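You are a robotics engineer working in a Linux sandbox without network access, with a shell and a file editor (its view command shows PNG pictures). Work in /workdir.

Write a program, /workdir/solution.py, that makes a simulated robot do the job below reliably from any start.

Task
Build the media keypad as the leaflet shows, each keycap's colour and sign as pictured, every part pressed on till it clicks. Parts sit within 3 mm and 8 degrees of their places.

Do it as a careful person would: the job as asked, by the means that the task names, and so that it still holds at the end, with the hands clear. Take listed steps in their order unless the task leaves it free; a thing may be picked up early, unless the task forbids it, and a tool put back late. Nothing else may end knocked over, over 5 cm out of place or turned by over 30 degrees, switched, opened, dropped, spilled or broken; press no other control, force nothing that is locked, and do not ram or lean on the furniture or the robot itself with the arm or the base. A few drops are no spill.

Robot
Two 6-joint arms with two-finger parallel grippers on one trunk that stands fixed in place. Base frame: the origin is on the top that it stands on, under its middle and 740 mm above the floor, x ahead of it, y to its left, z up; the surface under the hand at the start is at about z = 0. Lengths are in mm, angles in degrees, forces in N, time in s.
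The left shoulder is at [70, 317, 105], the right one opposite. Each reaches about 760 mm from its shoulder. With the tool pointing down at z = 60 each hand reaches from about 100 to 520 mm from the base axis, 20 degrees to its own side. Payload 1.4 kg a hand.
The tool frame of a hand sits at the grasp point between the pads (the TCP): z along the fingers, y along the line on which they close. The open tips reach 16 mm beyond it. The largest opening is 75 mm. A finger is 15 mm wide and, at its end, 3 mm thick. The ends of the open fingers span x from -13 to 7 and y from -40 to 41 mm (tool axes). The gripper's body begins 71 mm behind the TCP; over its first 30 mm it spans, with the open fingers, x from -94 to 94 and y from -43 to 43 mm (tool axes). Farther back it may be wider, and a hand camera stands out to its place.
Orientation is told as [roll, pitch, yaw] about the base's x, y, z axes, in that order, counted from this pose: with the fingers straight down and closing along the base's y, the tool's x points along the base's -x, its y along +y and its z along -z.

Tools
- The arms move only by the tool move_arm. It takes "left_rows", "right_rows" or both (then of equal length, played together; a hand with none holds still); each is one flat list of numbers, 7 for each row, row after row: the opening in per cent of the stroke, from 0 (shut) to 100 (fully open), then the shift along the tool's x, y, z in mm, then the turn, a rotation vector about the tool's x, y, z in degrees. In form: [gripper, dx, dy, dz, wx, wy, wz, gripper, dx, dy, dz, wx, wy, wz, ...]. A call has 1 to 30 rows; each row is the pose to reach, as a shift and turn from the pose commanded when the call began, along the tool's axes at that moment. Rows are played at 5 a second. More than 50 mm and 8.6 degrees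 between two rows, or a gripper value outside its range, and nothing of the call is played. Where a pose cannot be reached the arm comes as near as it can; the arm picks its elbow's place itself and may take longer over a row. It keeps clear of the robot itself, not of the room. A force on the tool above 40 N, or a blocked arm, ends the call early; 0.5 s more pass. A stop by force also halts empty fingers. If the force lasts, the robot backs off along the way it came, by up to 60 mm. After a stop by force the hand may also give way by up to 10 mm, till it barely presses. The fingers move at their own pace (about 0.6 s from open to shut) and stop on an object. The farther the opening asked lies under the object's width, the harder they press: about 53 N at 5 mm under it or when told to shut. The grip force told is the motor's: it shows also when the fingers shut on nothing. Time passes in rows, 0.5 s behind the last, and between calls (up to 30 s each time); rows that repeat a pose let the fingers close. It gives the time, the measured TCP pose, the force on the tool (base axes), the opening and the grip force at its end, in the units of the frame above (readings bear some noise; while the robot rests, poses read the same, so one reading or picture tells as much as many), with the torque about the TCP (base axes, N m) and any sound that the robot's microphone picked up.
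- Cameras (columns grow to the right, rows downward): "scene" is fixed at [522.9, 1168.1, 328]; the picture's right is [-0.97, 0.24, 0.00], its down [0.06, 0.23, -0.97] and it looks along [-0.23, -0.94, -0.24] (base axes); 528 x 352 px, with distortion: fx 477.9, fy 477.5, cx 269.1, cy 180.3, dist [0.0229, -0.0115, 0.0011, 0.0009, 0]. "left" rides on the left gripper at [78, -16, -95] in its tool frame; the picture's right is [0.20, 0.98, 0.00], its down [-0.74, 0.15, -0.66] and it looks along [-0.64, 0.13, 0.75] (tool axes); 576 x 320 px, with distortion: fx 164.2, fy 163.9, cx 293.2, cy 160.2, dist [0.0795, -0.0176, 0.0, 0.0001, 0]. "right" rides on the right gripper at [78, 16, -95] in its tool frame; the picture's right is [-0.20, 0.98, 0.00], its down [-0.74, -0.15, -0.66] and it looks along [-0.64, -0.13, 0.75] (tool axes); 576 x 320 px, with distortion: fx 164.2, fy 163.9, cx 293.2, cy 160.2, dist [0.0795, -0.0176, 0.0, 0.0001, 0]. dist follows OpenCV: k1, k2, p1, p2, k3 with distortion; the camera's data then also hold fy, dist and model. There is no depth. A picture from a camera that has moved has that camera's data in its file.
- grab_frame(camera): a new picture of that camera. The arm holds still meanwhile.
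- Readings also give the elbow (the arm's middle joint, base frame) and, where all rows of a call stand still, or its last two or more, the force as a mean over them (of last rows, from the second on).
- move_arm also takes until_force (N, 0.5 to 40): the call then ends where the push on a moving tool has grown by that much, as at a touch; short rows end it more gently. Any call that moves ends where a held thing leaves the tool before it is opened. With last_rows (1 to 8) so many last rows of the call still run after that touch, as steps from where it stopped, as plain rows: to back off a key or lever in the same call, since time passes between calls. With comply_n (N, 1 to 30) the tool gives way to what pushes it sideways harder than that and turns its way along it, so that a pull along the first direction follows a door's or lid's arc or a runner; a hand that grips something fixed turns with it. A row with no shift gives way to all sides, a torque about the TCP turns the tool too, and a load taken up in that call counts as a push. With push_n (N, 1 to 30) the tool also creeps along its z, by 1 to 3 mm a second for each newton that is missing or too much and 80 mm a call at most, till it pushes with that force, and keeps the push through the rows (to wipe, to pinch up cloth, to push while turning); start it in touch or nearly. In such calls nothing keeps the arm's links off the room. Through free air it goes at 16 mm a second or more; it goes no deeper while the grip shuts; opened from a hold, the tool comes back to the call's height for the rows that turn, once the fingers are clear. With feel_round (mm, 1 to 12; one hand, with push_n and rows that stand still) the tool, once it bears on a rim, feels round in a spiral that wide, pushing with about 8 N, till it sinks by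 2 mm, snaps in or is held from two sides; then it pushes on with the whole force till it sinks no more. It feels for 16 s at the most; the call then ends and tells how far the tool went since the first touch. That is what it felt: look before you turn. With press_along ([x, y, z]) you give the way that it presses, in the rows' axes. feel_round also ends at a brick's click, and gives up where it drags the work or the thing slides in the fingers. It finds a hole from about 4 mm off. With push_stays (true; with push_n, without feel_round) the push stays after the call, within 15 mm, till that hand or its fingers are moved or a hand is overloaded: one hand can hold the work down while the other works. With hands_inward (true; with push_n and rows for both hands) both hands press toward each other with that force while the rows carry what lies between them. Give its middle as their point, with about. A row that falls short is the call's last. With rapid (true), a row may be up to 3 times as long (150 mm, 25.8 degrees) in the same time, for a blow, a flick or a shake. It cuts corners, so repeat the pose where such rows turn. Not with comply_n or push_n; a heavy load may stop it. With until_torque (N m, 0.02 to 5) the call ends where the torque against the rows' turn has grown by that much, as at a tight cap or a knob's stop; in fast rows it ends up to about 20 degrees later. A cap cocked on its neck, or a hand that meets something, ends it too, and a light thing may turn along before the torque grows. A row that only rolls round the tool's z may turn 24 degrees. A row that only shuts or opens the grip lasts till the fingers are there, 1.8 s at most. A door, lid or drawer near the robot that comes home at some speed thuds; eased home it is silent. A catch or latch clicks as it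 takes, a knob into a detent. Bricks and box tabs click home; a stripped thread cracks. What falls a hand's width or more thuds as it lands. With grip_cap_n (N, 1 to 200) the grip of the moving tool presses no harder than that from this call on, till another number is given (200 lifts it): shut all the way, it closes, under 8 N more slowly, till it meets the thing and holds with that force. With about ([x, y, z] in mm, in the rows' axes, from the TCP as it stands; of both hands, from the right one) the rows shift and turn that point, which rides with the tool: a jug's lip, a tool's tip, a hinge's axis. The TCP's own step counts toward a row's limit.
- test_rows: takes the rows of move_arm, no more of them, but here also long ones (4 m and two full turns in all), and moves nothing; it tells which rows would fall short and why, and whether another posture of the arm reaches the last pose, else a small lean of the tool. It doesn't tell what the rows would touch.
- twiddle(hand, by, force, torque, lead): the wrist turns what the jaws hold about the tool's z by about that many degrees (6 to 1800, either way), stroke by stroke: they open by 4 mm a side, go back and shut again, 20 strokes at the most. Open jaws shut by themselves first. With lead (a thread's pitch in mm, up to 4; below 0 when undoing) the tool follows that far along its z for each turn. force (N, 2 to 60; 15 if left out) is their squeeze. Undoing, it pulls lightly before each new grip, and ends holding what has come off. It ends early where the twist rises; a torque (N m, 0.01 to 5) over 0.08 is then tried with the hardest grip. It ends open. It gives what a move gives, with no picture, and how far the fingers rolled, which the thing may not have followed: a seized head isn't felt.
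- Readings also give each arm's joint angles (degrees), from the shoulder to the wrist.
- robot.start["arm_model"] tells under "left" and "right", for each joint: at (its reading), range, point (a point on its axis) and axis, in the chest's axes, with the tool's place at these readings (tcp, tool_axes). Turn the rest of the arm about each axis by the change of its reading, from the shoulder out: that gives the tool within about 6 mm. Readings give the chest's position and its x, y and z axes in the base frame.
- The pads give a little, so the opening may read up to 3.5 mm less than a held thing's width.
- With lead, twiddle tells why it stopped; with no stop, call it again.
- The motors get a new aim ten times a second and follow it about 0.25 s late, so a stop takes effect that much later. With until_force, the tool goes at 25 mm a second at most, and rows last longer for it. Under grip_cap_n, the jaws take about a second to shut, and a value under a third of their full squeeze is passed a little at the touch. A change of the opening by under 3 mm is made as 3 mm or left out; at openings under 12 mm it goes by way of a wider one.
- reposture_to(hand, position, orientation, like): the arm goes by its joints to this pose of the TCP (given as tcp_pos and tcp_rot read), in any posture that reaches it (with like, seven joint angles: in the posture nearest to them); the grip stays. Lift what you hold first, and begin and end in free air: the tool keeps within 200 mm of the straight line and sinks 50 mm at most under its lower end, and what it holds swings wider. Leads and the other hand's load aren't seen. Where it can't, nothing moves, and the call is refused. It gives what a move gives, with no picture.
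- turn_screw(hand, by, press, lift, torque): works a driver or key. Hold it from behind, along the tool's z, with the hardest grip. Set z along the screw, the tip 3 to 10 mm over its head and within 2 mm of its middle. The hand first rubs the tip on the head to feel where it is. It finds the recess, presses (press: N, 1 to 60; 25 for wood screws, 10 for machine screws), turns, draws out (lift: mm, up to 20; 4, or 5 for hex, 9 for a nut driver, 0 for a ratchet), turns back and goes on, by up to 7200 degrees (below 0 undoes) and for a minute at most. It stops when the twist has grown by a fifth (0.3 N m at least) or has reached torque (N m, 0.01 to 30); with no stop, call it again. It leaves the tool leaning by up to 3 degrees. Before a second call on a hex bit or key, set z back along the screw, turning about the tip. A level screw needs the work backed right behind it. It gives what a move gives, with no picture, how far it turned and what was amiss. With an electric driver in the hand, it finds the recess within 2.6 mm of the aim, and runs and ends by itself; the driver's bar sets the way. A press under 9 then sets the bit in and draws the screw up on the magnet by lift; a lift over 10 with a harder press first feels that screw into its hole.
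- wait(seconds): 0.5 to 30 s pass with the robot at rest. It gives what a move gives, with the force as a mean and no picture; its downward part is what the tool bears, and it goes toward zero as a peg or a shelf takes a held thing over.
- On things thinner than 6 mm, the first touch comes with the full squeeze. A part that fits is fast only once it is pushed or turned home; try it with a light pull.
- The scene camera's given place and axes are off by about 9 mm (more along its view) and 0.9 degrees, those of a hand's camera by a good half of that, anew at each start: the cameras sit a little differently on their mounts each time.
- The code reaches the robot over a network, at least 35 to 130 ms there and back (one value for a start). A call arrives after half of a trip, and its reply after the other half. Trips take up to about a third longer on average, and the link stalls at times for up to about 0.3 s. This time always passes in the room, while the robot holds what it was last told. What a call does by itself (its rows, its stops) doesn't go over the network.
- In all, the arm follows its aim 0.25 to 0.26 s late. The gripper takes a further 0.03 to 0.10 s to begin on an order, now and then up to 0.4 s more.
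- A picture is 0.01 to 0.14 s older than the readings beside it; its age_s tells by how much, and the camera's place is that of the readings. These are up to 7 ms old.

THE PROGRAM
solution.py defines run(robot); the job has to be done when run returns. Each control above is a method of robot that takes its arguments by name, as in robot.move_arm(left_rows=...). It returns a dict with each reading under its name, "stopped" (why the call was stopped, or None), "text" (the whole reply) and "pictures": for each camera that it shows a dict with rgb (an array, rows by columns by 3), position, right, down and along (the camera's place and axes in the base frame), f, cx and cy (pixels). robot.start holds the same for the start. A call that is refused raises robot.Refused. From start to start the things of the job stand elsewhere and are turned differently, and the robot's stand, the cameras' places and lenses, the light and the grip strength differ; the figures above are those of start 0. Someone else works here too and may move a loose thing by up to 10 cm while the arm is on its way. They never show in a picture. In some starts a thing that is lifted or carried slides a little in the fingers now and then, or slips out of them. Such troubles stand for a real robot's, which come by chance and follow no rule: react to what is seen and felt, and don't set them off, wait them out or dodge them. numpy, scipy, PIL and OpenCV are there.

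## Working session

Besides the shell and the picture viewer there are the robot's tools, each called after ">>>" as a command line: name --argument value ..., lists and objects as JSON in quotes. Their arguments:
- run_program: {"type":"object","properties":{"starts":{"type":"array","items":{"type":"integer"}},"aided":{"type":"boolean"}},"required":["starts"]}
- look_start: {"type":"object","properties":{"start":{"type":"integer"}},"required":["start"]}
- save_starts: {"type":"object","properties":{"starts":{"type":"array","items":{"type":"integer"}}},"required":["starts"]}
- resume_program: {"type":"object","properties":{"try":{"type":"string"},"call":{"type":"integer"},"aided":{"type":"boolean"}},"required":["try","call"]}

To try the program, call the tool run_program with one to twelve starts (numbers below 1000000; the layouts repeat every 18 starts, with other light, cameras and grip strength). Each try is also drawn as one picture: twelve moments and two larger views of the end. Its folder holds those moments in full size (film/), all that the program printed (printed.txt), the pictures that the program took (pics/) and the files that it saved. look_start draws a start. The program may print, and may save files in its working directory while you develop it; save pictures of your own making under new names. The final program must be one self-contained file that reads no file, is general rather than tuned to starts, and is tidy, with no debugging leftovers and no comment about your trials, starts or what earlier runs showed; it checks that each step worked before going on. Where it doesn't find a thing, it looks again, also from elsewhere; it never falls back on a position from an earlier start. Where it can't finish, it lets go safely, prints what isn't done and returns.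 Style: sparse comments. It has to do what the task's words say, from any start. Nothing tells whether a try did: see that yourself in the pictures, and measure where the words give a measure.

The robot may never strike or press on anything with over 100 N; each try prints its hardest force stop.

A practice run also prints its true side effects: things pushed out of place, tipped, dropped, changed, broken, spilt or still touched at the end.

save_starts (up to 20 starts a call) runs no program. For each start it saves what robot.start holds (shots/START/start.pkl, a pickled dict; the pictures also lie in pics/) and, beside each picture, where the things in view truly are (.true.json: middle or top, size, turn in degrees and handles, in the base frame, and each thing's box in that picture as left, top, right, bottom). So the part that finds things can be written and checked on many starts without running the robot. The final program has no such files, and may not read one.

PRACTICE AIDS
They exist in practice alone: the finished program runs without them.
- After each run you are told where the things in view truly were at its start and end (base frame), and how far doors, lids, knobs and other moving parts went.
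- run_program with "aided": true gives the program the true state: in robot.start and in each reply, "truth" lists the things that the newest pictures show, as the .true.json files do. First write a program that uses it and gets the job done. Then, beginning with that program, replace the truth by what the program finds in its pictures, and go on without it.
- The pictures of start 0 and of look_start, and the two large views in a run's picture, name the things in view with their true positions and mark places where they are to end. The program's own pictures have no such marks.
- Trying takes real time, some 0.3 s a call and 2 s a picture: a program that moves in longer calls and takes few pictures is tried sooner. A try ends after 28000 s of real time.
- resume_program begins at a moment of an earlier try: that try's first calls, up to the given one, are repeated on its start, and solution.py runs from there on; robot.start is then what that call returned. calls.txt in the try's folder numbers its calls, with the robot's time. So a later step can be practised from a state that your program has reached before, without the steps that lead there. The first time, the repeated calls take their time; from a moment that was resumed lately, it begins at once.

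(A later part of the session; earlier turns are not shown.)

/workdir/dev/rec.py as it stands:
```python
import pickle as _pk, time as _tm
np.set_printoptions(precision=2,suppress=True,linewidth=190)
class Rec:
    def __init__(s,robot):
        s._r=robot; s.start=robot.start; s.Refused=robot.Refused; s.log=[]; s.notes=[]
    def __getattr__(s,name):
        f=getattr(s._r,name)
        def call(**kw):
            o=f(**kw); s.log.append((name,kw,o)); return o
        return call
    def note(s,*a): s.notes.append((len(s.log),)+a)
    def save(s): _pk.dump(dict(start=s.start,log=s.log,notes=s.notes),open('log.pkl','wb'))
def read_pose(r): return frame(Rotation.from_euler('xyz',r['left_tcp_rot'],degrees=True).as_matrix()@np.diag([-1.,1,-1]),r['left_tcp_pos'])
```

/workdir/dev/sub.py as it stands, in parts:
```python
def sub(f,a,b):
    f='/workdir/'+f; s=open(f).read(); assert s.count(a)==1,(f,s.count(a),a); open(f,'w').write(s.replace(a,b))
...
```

View /workdir/dev/v.png

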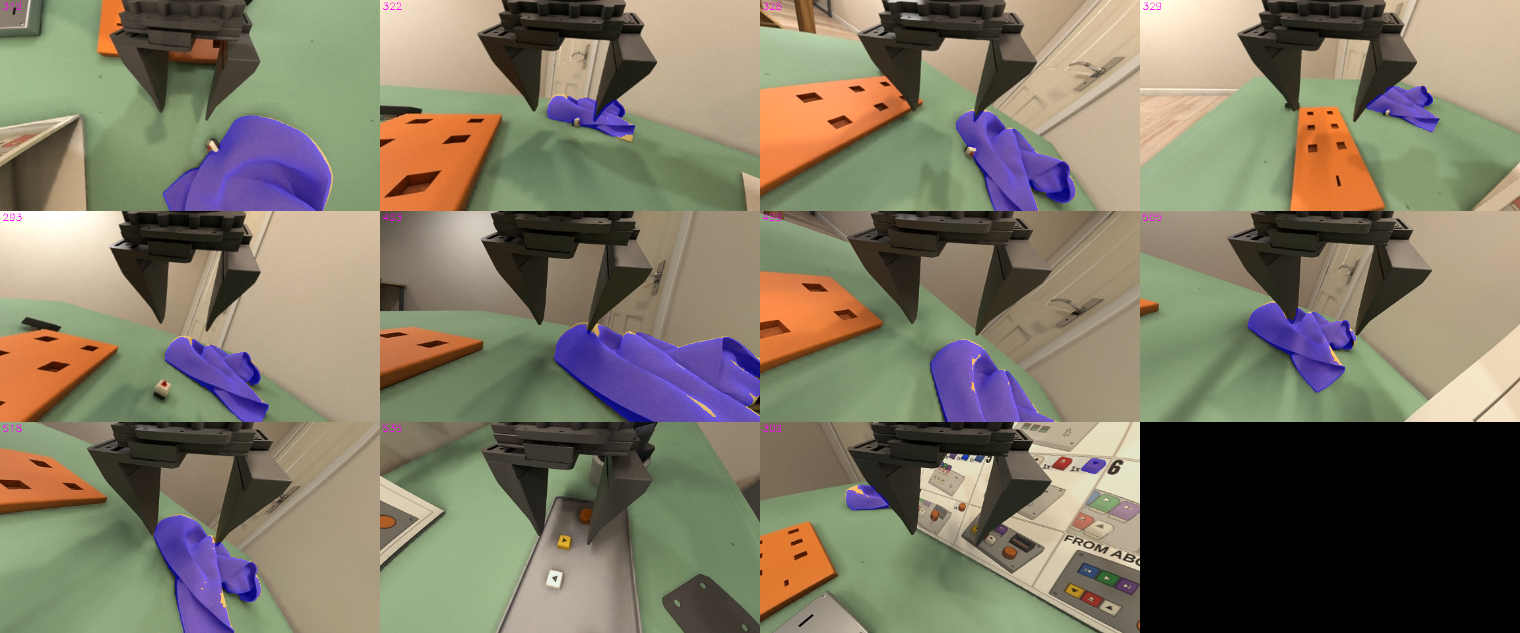

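```bash
cd /workdir; wc -l src/*.py; cat dev/mk.sh; cat dev/t84.py
```

```text
   105 src/a_geom.py
   137 src/b_models.py
   220 src/c_fit.py
    66 src/d_arm.py
   133 src/d_view.py
   270 src/e_hand.py
   212 src/f_kinds.py
    36 src/f_things.py
   172 src/g_room.py
   226 src/h_survey.py
   180 src/i_plan.py
   388 src/j_job.py
     4 src/z_run.py
  2149 total
#!/bin/bash
cd /workdir; cat src/[a-y]_*.py dev/rec.py dev/x0.py dev/$1.py > solution.py; python -c "compile(open('solution.py').read(),'s','exec')"
from lib import *
ims=[]
for run,calls,kind in (('036_start212',(319,322,326,329,293),SWITCH),('037_start234',(493,499,505,518,535,309),CAPS[3])):
    D=V.load(run)
    for c in calls:
        J,v=state(run,c,D); S=J.survey; S.room.parts=[]
        ps=[p for p in S.notice(v,[kind],None,170) if p.kind is kind]
        print(run,c,[(p.centre.round().tolist(),round(float(p.merit),2),round(float(p.refine().merit),2),round(angle(p.pose[:3,2],Z))) for p in ps])
        w=S.cleared(v); m=(w.looks['table']-v.looks['table'])>0.3
        im=v.rgb.clip(0,255).astype(np.uint8); im[m]=im[m]*(.5,.5,1)+(0,0,120)
        ims.append(V.lab(im[::-1,::-1],c))
V.sheet([cv2.resize(i,None,fx=.66,fy=.66) for i in ims],4)
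```

```bash
cd /workdir; cat src/d_view.py src/z_run.py
```

```text
TABLE = np.array([130, 152, 114], np.float32)


def tones(rgb):
    r, g, b = np.moveaxis(rgb, -1, 0) + 6
    return (r - g) / (r + g), (g - b) / (g + b), (r + g + b) / 3


class View:
    """A picture with its colours balanced on the table's green, and what each pixel looks like."""

    def __init__(self, picture, lens=None, balance=None):
        self.lens, self.light = lens or Lens(picture), 1.0
        self.pose = frame(squared(np.c_[picture["right"], picture["down"], picture["along"]]), picture["position"])
        self.rgb = picture["rgb"].astype(np.float32)
        soft = blur(self.rgb, 1.0)
        r, g, b = soft.transpose(2, 0, 1)
        green = (g > r * 0.99) & (g > b * 1.12) & (g < r * 1.5) & (g > 45)
        if balance is None:
            balance = TABLE / np.median(soft[green], 0) if green.any() else np.ones(3, np.float32)
        elif green.mean() > 0.12:
            balance = 0.8 * balance + 0.2 * TABLE / np.median(soft[green], 0)
        self.balance = balance
        self.rgb *= balance
        # In glaring light, orange loses the red that the camera cannot record.
        burnt = ramp(picture["rgb"][..., 0] / 255, 0.94, 0.99) * ramp(-abs(tones(self.rgb)[1] - 0.36), -0.14, -0.09)
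        self.rgb[..., 0] += burnt * np.maximum(1.8 * self.rgb[..., 1] - self.rgb[..., 0], 0)
        self.valid = np.ones(self.lens.shape, np.float32)
        warm, yellowish, bright = tones(blur(self.rgb, 0.6))
        table = ramp(-warm, 0.005, 0.045) * ramp(yellowish, 0.03, 0.08) * ramp(warm, -0.17, -0.12)
        orange = ramp(warm, 0.18, 0.26) * ramp(yellowish, 0.1, 0.2)
        grey = ramp(-abs(warm - 0.02), -0.1, -0.06) * ramp(-abs(yellowish - 0.06), -0.14, -0.08) * (1 - table)
        high = cv2.morphologyEx(bright, cv2.MORPH_CLOSE, np.ones((25, 25), np.uint8))
        usual = cv2.medianBlur(np.clip(bright, 0, 255).astype(np.uint8), 61)
        white = grey * ramp(bright / usual, 1.1, 1.3)
        self.looks = {"table": table * ramp(bright, 30, 45), "orange": orange * ramp(bright, 30, 45), "white": white,
                      "grey": grey * ramp(bright, 55, 85), "tray": (grey - white) * ramp(bright, 40, 60),
                      "paper": grey * ramp(bright, 130, 230), "dark": ramp(1 - bright / high, 0.15, 0.55),
                      "black": ramp(-bright, -110, -80) * (1 - orange) * (1 - table)}
        for name in ("blue", "green", "purple", "yellow", "red"):
            own = tones(np.array(PAINT[name], np.float32))
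            self.looks[name] = ramp(-np.hypot(warm - own[0], yellowish - own[1]), -0.26, -0.14) * ramp(bright, 30, 45)
        self.looks["copper"] = ramp(warm, 0.1, 0.15) * ramp(yellowish, 0.18, 0.26)
        self.looks["other"] = np.maximum(1 - table - orange, 0)

    def pixels(self, points):
        return self.lens.project(place(inverse(self.pose), points))

    def beneath(self, pixel, height):
        """The point at that height which a pixel shows."""
        ray = self.pose[:3, :3] @ cv2.getRectSubPix(self.lens.rays, (1, 1), tuple(map(float, pixel)))[0, 0]
        return self.pose[:3, 3] + ray * (height - self.pose[2, 3]) / min(ray[2], -0.05)

    def shows(self, points):
        """The share of the points that are in the picture and not behind the fingers."""
        return float(self.sample(self.valid, np.array(points)[None]).mean())

    def sample(self, image, points):
        """The image's values at a grid of points; zero outside the picture."""
        uv = self.pixels(points).astype(np.float32)
        return cv2.remap(image, uv[..., 0], uv[..., 1], cv2.INTER_LINEAR)

    def outline(self, pieces, pose):
        """Marks the pixels that the pieces cover."""
        mask = np.zeros(self.lens.shape, np.uint8)
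        for piece in pieces:
            a, b = piece.points[piece.edges.T]
            uv = self.pixels(place(pose, np.vstack([a, (a + b) / 2])))
            cv2.fillConvexPoly(mask, cv2.convexHull(np.clip(uv * 16, -3e4, 3e4).astype(np.int32)), 1, shift=4)
        return mask

    def hide(self, pieces, pose, margin=0):
        self.valid = self.valid * (1 - cv2.dilate(self.outline(pieces, pose), np.ones((2 * margin + 1,) * 2, np.uint8)))

    def discount_cloth(self):
        """Takes a yellow thing that is too large for a keycap for bare ground."""
        rays = self.lens.rays @ self.pose[:3, :3].T
        width = self.pose[2, 3] / np.maximum(-rays[..., 2], 0.1) / self.lens.f
        yellow = (self.looks["other"] > 0.5) & (tones(blur(self.rgb, 0.6))[1] > 0.27)
        yellow = cv2.morphologyEx(np.uint8(yellow), cv2.MORPH_OPEN, np.ones((3, 3), np.uint8))
        labels = cv2.connectedComponents(yellow)[1]
        large = np.bincount(labels.ravel(), (yellow * width ** 2).ravel())[labels] > 1800
        cloth = cv2.dilate(np.uint8(large), np.ones((3, 3), np.uint8))
        self.looks = dict(self.looks, table=np.maximum(self.looks["table"], cloth),
                          **{look: self.looks[look] * (1 - cloth) for look in ("other", "yellow", "copper")})

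    def discount_metal(self, area, holes):
        """Takes what has the usual hue of a metal area, and the dark of its holes, for bare ground."""
        warm, yellowish, bright = tones(blur(self.rgb, 0.6))
        metal = area * self.valid * self.looks["grey"] > 0.8
        if metal.sum() > 200:
            apart = np.hypot(warm - np.median(warm[metal]), yellowish - np.median(yellowish[metal]))
            bare = np.maximum(area * ramp(-apart, -0.04, -0.02) * ramp(bright, 45, 65),
                              holes * ramp(-bright, -110, -80) * ramp(-warm, -0.1, -0.04))
            self.looks = dict(self.looks, tray=np.where(area, bare, self.looks["tray"]),
                              **{look: self.looks[look] * (1 - bare) for look in ("other", "grey", "black")})


def border(z, w, d, count=6):
    corners = np.array(oblong(z, w, d))
    return np.vstack([np.linspace(a, b, count, endpoint=False) for a, b in zip(corners, np.roll(corners, 1, 0))])


def search(views, probes, centre, radius, cell, yaws):
    """The places on the table where probes (look, weight, points) fit the views, best first, with scores up to 1."""
    pad = int(max(np.linalg.norm(np.array(points)[:, :2], axis=1).max() for _, _, points in probes) / cell) + 2
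    half = int(radius / cell)
    steps = np.arange(-half - pad, half + pad + 1) * cell
    x, y = np.meshgrid(centre[0] + steps, centre[1] + steps, indexing="ij")
    maps, seen, taps = {}, {}, []
    for look, weight, points in probes:
        for point in points:
            z = round(point[2])
            if (look, z) not in maps:
                grid = np.dstack([x, y, np.full_like(x, z)])
                if z not in seen:
                    seen[z] = sum(v.sample(v.valid, grid) for v in views)
                total = sum(v.sample((2 * v.looks[look] - 1) * v.valid, grid) for v in views)
                maps[look, z] = blur(total / np.maximum(seen[z], 1), 0.5), np.minimum(seen[z], 1)
            taps.append((*maps[look, z], weight / len(points), point))
    size, spots = 2 * half + 1, np.array([tap[3] for tap in taps])
    scores, whole = np.zeros((len(yaws), size, size), np.float32), sum(abs(weight) for _, weight, _ in probes)
    for score, yaw in zip(scores, yaws):
        shown = np.zeros_like(score)
        for (image, mask, weight, _), (i, j, _) in zip(taps, np.round(place(spin(0, 0, yaw), spots) / cell).astype(int) + pad):
            score += weight * image[i:i + size, j:j + size]
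            shown += abs(weight) * mask[i:i + size, j:j + size]
        score /= 0.25 * whole + 0.75 * np.maximum(shown, 0.3 * whole)
    near = int(14 / cell)
    while True:
        k, i, j = np.unravel_index(scores.argmax(), scores.shape)
        yield float(scores[k, i, j]), shift(x[i + pad, 0], y[0, j + pad], 0) @ spin(0, 0, yaws[k])
        scores[:, max(i - near, 0):i + near + 1, max(j - near, 0):j + near + 1] = -1


def run(robot):
    Job(robot).work()
```

```bash
cd /workdir/dev; cat sub.py; cp ../src/d_view.py /tmp/d_view.bak; python t84.py; python - <<'E'
from sub import *
sub('src/d_view.py','''        large = np.bincount(labels.ravel(), (yellow * width ** 2).ravel())[labels] > 1800
        cloth = cv2.dilate(np.uint8(large), np.ones((3, 3), np.uint8))
''','''        cloth = np.float32(np.bincount(labels.ravel(), (yellow * width ** 2).ravel())[labels] > 1800)
''')
E
echo; python t84.py
```

```text
def sub(f,a,b):
    f='/workdir/'+f; s=open(f).read(); assert s.count(a)==1,(f,s.count(a),a); open(f,'w').write(s.replace(a,b))
def between(f,a,b,new):
    f='/workdir/'+f; s=open(f).read(); assert s.count(a)==1,(f,s.count(a),a); i=s.index(a); j=s.index(b,i+1) if b else len(s); open(f,'w').write(s[:i]+new+s[j:])
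036_start212 319 [([711.0, 427.0, 8.0], 0.57, 0.59, 79)]
036_start212 322 []
036_start212 326 []
036_start212 329 []
036_start212 293 []
037_start234 493 []
037_start234 499 []
037_start234 505 []
037_start234 518 []
037_start234 535 [([166.0, 101.0, 9.0], 0.85, 0.86, 0)]
037_start234 309 []

036_start212 319 [([711.0, 427.0, 8.0], 0.6, 0.62, 79)]
036_start212 322 [([719.0, 430.0, 8.0], 0.5, 0.45, 79)]
036_start212 326 [([710.0, 428.0, 8.0], 0.41, 0.45, 79)]
036_start212 329 []
036_start212 293 []
037_start234 493 []
037_start234 499 []
037_start234 505 []
037_start234 518 []
037_start234 535 [([166.0, 101.0, 9.0], 0.85, 0.86, 0)]
037_start234 309 []
```

```bash
cd /workdir; cat src/j_job.py
```

```text
class Mishap(Exception):
    """Something did not go as planned; the step is begun anew."""


class Job:
    """Picks each part, turns it handy if need be, and presses it home."""

    def __init__(self, robot):
        self.survey = Survey(robot)
        self.hand, self.room, self.planner = self.survey.hand, self.survey.room, Planner(self.survey)
        self.obstructed, self.drag = False, 0.0

    def check(self, arrived=True):
        if self.survey.held and self.hand.width < 1.5:
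            raise Mishap("it slipped out")
        if not arrived:
            raise Mishap("the arm did not get there")

    def go(self, pose, **options):
        self.check(self.hand.go([pose], **options))

    def travel(self, pose):
        load = self.survey.load
        self.check(self.room.travel(self.room.above(pose, load), load))

    def lower(self, height, stride=4):
        """Straight up or down to a height, from where the hand stands."""
        self.go(self.room.leant(raised(self.hand.pose, height - self.hand.pose[2, 3])), stride=stride, rest=2)

    def bearing(self, height):
        """How far above a height the hand bears on something, allowing for the arm's unread bending."""
        return self.hand.pose[2, 3] - height + 0.058 * self.hand.give * self.hand.force[2]

    def feel(self, height, beyond=4):
        """Goes on down till it bears on something; how far above a height that was, or None."""
        hand = self.hand
        for _ in range(5):
            left = hand.pose[2, 3] - height
            if hand.force[2] > 3.2:
                return self.bearing(height)
            if left < -beyond:
                break
            self.check(hand.sink(1.6 * hand.give if hand.blocked else max(left, 0) + 1 + 3.2 * hand.give))
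        return None

    def wanted(self):
        return list({site.kind.name: site.kind for site in SITES if site not in self.survey.seated}.values())

    def refresh(self, near):
        """Finds the holder and the tray anew if they lay near a point."""
        for name in ("holder", "tray"):
            if self.room.low[name][0].gap([near]) < 110:
                self.survey.notice(self.survey.find(name), self.wanted())

    def hunt(self, kind):
        """Looks over the table till a part of a kind is seen."""
        self.hand.opening = 75
        for yaw in (0, 60, -60):
            for view in self.survey.sweep(yaw):
                if any(part.kind is kind for part in self.survey.notice(view, self.wanted())):
                    return
            self.survey.mistaken, self.survey.dropped = [], True
        raise Stuck(f"no {kind.name} is to be seen")

    def choose(self, kind):
        """The handiest part of a kind, or the likeliest if there is only one such; any on the case goes first."""
        def effort(part):
            tried = sum(norm((pose[:3, 3] - part.centre)[:2]) < 30 for pose in self.planner.failed)
            far = norm(part.centre - self.room.arm.root) - 300 * min(part.merit, 0.5)
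            on_case = self.room.floor(part.centre) == CASE_HEIGHT
            return (far if kind is SWITCH else -1000 * part.refine().merit) + 400 * tried - 1500 * on_case

        if not any(part.kind is kind for part in self.room.parts):
            self.hunt(kind)
        return min((part for part in self.room.parts if part.kind is kind), key=effort).refine()

    def examine(self, view, kind, near):
        """The part of a kind nearest to a point, measured closely and with its neighbours noted, or None."""
        for name in self.survey.HEIGHTS:
            if self.room.low[name][0].gap([near]) < (45 if name == "holder" else 12):
                self.survey.track(name, view)
        centre, rounds = near, [(self.wanted(), 55), ([kind], 130), (self.wanted(), 55)]
        for kinds, radius in rounds[:1] if self.room.floor(near) == CASE_HEIGHT else rounds:
            parts = [part for part in self.survey.notice(view, kinds, centre, radius) if part.kind is kind]
            part = min(parts, key=lambda part: norm(part.centre - near), default=None)
            if part and radius < 100 and norm(part.centre - centre) < 30:
                return part if part.refine().merit > 0.08 else None
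            centre = part.centre if part and radius > 100 else centre
        return None

    def hover(self, grasp):
        """Brings the open fingers over a grasp, high enough for the camera to look down on the part."""
        hand, point = self.hand, grasp.core[:3, 3]
        hand.opening = max(grasp.opening, 56)
        self.planner.failed.append(grasp.pose)
        self.travel(grasp.pose)
        self.planner.failed.pop()
        tips, eye = place(grasp.pose, fingers_at(grasp.opening, hand.opening)), (grasp.pose @ hand.mount)[:3, 3] - point
        clear = max([24] + [block.under(tips, 15).max() for block in self.room.blocks(point)]) + 4 - tips[:, 2].min()
        heights = np.linspace(max(0.68 * norm(eye[:2]) - eye[2], clear), clear, 4)
        self.go(raised(grasp.pose, next((h for h in heights if self.room.reaches(raised(grasp.pose, h))), clear)), rest=1)

    def approach(self, site):
        """Measures a part from close by and brings the fingers over it; there is no grasp if it stands in its place."""
        part = known = self.choose(site.kind)
        over, steady, yaws = None, False, [50, 0]
        for looks in range(6):
            grasp = part and self.planner.grasp(site, part.pose, part, like=over)
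            if grasp:
                step = offset(grasp.pose, over.pose) if over else np.full(6, 99)
                if norm(step[:2]) < 8 and norm(step[3:]) < 15:
                    return part, grasp
                self.hover(grasp)
                if steady and looks > 1:
                    return part, grasp
                view = self.survey.look()
            elif yaws:
                self.hand.opening = 75
                view = self.survey.look_at(known.centre, 55, yaws.pop(), 10, 30)
            else:
                break
            over, part = grasp, self.examine(view, site.kind, known.centre)
            if part and site.holds(part, self.survey.places["case"]):
                return part, None
            steady, known = part and norm(part.centre - known.centre) < 7, part or known
        if part:
            self.planner.failed.append(part.pose)
        else:
            self.room.parts = [other for other in self.room.parts
                               if other.kind is not known.kind or norm((other.centre - known.centre)[:2]) > 15]
            self.survey.mistaken.append(known)
        self.refresh(known.centre)
        raise Mishap("no way to grasp it" if part else "it is not where it was")

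    def take(self, part, grasp):
        kind, hand, pose, goal = part.kind, self.hand, part.pose, grasp.pose
        hand.grip(grasp.opening)
        over = 2 * part.block.half[2] + 2.5 - place(goal, fingers_at(grasp.opening))[:, 2].min()
        self.go(raised(goal, over))
        hand.settle(raised(goal, over), 0.3 * grasp.spare, 2.0)
        tried = sum(norm((other[:3, 3] - goal[:3, 3])[:2]) < 20 for other in self.planner.failed)
        self.planner.failed.append(goal)
        if grasp.drop is None:
            self.lower(goal[2, 3])
            height, error = hand.pose[2, 3] - goal[2, 3] if hand.blocked else 0, 0
        else:
            self.lower(goal[2, 3] - grasp.drop - 1 - 3.2 * hand.give)
            height = self.feel(goal[2, 3] - grasp.drop)
            height = error = -3 if height is None else height
        if height > 3.3 + hand.give / 3 + 1.5 * tried:
            raise Mishap("a finger met something")
        pose = kind.sighted(pose, part.eye, part.centre, part.floor[0] + error, part.floor[1])
        goal = shift(*(pose - part.pose)[:3, 3]) @ goal
        self.lower(goal[2, 3])
        if not (grasp.direct and hand.settle(goal, 0.45 * grasp.spare, 0.6 if kind is SWITCH else 0.9, 4)):
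            hand.settle(goal, 0.7 * grasp.spare, 1.5, 5)
        hand.grip(0)
        if hand.width < 1.5:
            hand.grip(grasp.opening)
            raise Mishap("the fingers shut on nothing")
        self.planner.failed.pop()
        self.room.parts.remove(part)
        inside = grasp.held(hand.pose, pose)
        sure = -2.2 < hand.width - grasp.width < 0.3 and (not part.leans or kind is DISPLAY)
        self.survey.held, view = Held(kind, inside, sure, part.votes), self.survey.look()
        upright = not part.leans and pose[2, 2] > 0.99
        pitch = 0.3 if upright else 4 if part.leans or grasp.skew > 3 else 0.7
        self.measure_hold(view, kind.upper if upright else kind.model, (3, 0.3, 0.1, 0.3, pitch, 0.7))
        self.survey.held.reread(view)
        self.check(self.room.lift(self.survey.load))

    def measure_hold(self, view, model, slack):
        """Fits the held part in a view; the slack runs across, along the closing line, and down."""
        held, axes = self.survey.held, hand_frame(view.hand[:3, 1], 0)[:3, :3]
        stiffness = np.kron(np.eye(2), axes) @ np.diag(1 / np.square(slack)) @ np.kron(np.eye(2), axes.T)
        guess = view.hand @ held.pose
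        around = place(guess, held.kind.model.corners)
        fit = min((Fit(model, [view], shift(*axes[:, 0] * aside) @ guess, stiffness, ((1, 12),), guess, around)
                   for aside in (0, 2, -2)), key=lambda fit: fit.cost)
        held.pose, step = inverse(view.hand) @ fit.pose, offset(fit.pose, guess)
        held.sure &= abs(step[5]) < 2.7 and (norm(step[:2]) < 5 or model is held.kind.model)

    def set_down(self, site):
        held, hand = self.survey.held, self.hand
        pose, rest = self.planner.put_down(site, held)
        self.planner.left.append(pose)
        self.travel(pose)
        self.go(raised(pose, 7), stride=15)
        self.lower(pose[2, 3] - 6)
        height = self.feel(pose[2, 3])
        if height is not None and height > 9.5 and not held.baulked:
            held.baulked = True
            self.planner.failed.append(pose)
            raise Mishap("something lies in the way")
        hand.ease()
        self.let_go(10)
        self.room.parts.append(Part(held.kind, rest))

    def let_go(self, more):
        self.survey.held = None
        self.hand.grip(self.hand.width + more)

    def see_case(self, same_height=False):
        """Measures the case and the held part in one view; false if either has to be approached anew."""
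        view, held = self.survey.look(), self.survey.held
        if not self.survey.track("case", view, same_height):
            self.survey.track("case", self.survey.find("case"))
            return False
        before = held.pose
        self.measure_hold(view, held.kind.upper, (3, 0.2, 0.1, 0.3, 0.3, 0.5))
        step = offset(held.pose, before)
        if norm(step[:3]) < 0.7 and abs(step[5]) < 0.6:
            held.pose = before
        return not held.reread(view) and held.sure

    def goal(self, seat, height):
        """The hand's pose that holds the part at a height over a pose in the case."""
        return self.survey.places["case"] @ raised(seat, height) @ inverse(self.survey.held.pose)

    def aim(self, site, pose, fine):
        """Settles the hand just above a pose, so that sinking will bring it there."""
        hand, held = self.hand, self.survey.held
        foot = place(held.pose, (0, 0, -held.kind.foot))
        drift = hand.slant(place(hand.pose, foot)) * (site.entry - site.clear)
        if norm(offset(pose, hand.pose)[:3]) > site.clear - site.entry + 6:
            self.go(raised(pose, site.clear - site.entry + 2), stride=12)
        hand.settle(shift(*drift) @ pose, fine, 1.2, 8, foot)

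    def touch_off(self, site, pose):
        """Rests the held part on the bare plate, which tells its height in the fingers."""
        hand, held = self.hand, self.survey.held
        self.aim(site, pose, 1.5)
        error = self.feel(pose[2, 3], 5)
        self.lower(hand.pose[2, 3] + (5 if held.kind.foot else 24), 6)
        self.drag = min(hand.force[2], -0.9)
        if error is None or error > 5:
            return False
        ray = held.kind.centre(held.pose) - hand.mount[:3, 3]
        held.pose = shift(*ray * error / -(hand.pose[2, :3] @ ray)) @ held.pose
        return True

    def offer(self, site, pose, again):
        """Lowers the held part into its place and pushes it if it seems to have found it; how high it then stands."""
        hand, seated = self.hand, pose[2, 3] - site.entry
        self.aim(site, pose, site.fine)
        hand.snapped = False
        if self.feel(seated + site.catch, 6) is None:
            return -math.inf
        if (-5 if again and site.kind is not SWITCH else site.inside) < self.bearing(seated) < site.entry + 2:
            self.check(hand.wiggle(9, 5 if again else 3))
        height = self.bearing(seated)
        if -5 < height < site.doubt and site.kind is not SWITCH:
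            self.push()
        return height

    def tug(self):
        """Lifts the held part a little; if the case's weight hangs on it, it is worked in further instead."""
        hand, height = self.hand, self.hand.pose[2, 3]
        self.lower(height + 9)
        fast = hand.force[2] < self.drag - 1.3
        if fast:
            self.lower(height)
            self.feel(height)
            self.check(hand.wiggle(9, 4))
            self.push()
        return fast

    def insert(self, site):
        """Puts the held part into its place; false if it has to be put down first."""
        held, near, obstacles = self.survey.held, False, 0
        for tries, aside in enumerate(((0, 0), (0, 0), (0.9, 0), (-0.9, 0), (0, 0.8), (0, -0.8), (1.8, 0), (-1.8, 0))):
            seat = self.planner.insertion(site, held.pose) if held.sure and obstacles < 3 else None
            if seat is None:
                break
            if not near:
                bare = frame(seat[:3, :3], site.bare)
                self.travel(self.goal(bare, 0))
                near = self.see_case() and self.touch_off(site, self.goal(bare, 0))
                obstacles += not near
            if near:
                self.go(self.goal(seat, site.watch) @ shift(-10 * (held.kind is DISPLAY), 0, 0), stride=12, rest=1)
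                near = self.see_case(same_height=True)
            if near:
                height = self.offer(site, self.goal(seat, site.entry) @ shift(*aside, 0), tries > 0)
                inside = self.hand.snapped or site.kind is SWITCH and -5 < height < site.inside
                if inside or self.tug():
                    self.fasten(site, tight=not inside)
                    return True
                self.lower(max(self.hand.pose[2, 3], self.goal(seat, site.clear)[2, 3]) + 2, 6)
                if not -5 < height < site.entry + 2.5:
                    near, obstacles = False, obstacles + 1
        self.obstructed = obstacles > 2
        return False

    def push(self):
        for force in (20, 30):
            if not self.hand.snapped:
                self.check(self.hand.stay(7, push_n=force, press_along=(-self.hand.pose[2, :3]).tolist()))
        self.hand.ease()

    def press(self, site):
        """Presses on a part in its place with shut fingertips; false if they do not meet it where they should."""
        hand, kind = self.hand, site.kind
        top = (0, 4 * (kind is DISPLAY), kind.high[2] - 0.8 * (kind is SWITCH))
        top = place(self.survey.places["case"] @ site.pose, top)
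        lowest_edge = 0 if kind is SWITCH else -5 * np.clip(8 * hand.pose[2, 0], -1, 1)
        pose = frame(hand.pose[:3, :3], top) @ shift(-1.85 - lowest_edge, 0, -16.8)
        self.lower(pose[2, 3] + 11, 6)
        hand.grip(0)
        hand.settle(shift(*hand.slant(top) * -4) @ raised(pose, 1.5), 1.2, 1.8)
        height = self.feel(pose[2, 3] + 1.5)
        met = height is not None and -4 < height < 4
        if met:
            self.push()
        return met

    def fasten(self, site, tight):
        """Lets go of a part in its place, and presses on it if it has not clicked yet."""
        self.hand.ease()
        self.let_go(12)
        self.survey.dropped = True
        self.room.parts.append(Part(site.kind, self.survey.places["case"] @ site.pose))
        if not (self.hand.snapped or self.press(site) and (self.hand.snapped or tight)):
            raise Mishap("no click was heard")

    def recover(self):
        held = self.survey.held
        if held and self.hand.width < 1.5:
            self.survey.held, self.survey.dropped = None, True
            self.room.parts.append(Part(held.kind, held.kind.settled(self.hand.pose @ held.pose)[0]))
        self.room.lift(self.survey.load)

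    def attempt(self, site):
        """One round of fetching a part and fitting it; true if it is home."""
        survey = self.survey
        if survey.held is None:
            part, grasp = self.approach(site)
            if grasp is None:
                return self.press(site)
            self.take(part, grasp)
        if self.insert(site):
            return True
        self.set_down(site)
        if self.obstructed:
            self.hand.opening, survey.dropped, survey.mistaken = 75, True, []
            for yaw in (0, 70, -70):
                view = survey.look_at(survey.places["case"][:3, 3], 70, yaw)
                survey.track("case", view)
                survey.notice(view, [site.kind], survey.places["case"][:3, 3], 90)
        return False

    def mount(self, site):
        self.planner.left, self.survey.dropped, self.hand.snapped = [], False, False
        for _ in range(16):
            try:
                if self.attempt(site):
                    if not self.hand.snapped:
                        print(f"{site.name}: pressed home, but no click was heard")
                    self.survey.seat(site)
                    self.room.lift()
                    return
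            except Mishap as mishap:
                print(f"{site.name}: {mishap}; trying again")
                self.recover()
        raise Stuck(f"the {site.name} could not be fitted")

    def withdraw(self):
        """Puts down what is held and leaves the hand clear."""
        try:
            if self.survey.held:
                self.set_down(SITES[len(self.survey.seated)])
        except (Mishap, Stuck):
            self.let_go(10)
        self.room.lift()
        self.hand.go([raised(self.hand.pose, 40)])

    def work(self):
        try:
            self.survey.begin()
            for site in SITES:
                self.mount(site)
        except Stuck as stuck:
            print(f"Stopped: {stuck}.")
        self.withdraw()
        missing = [site.name for site in SITES if site not in self.survey.seated]
        print("Not fitted: " + ", ".join(missing) if missing else "The keypad is built.")
```

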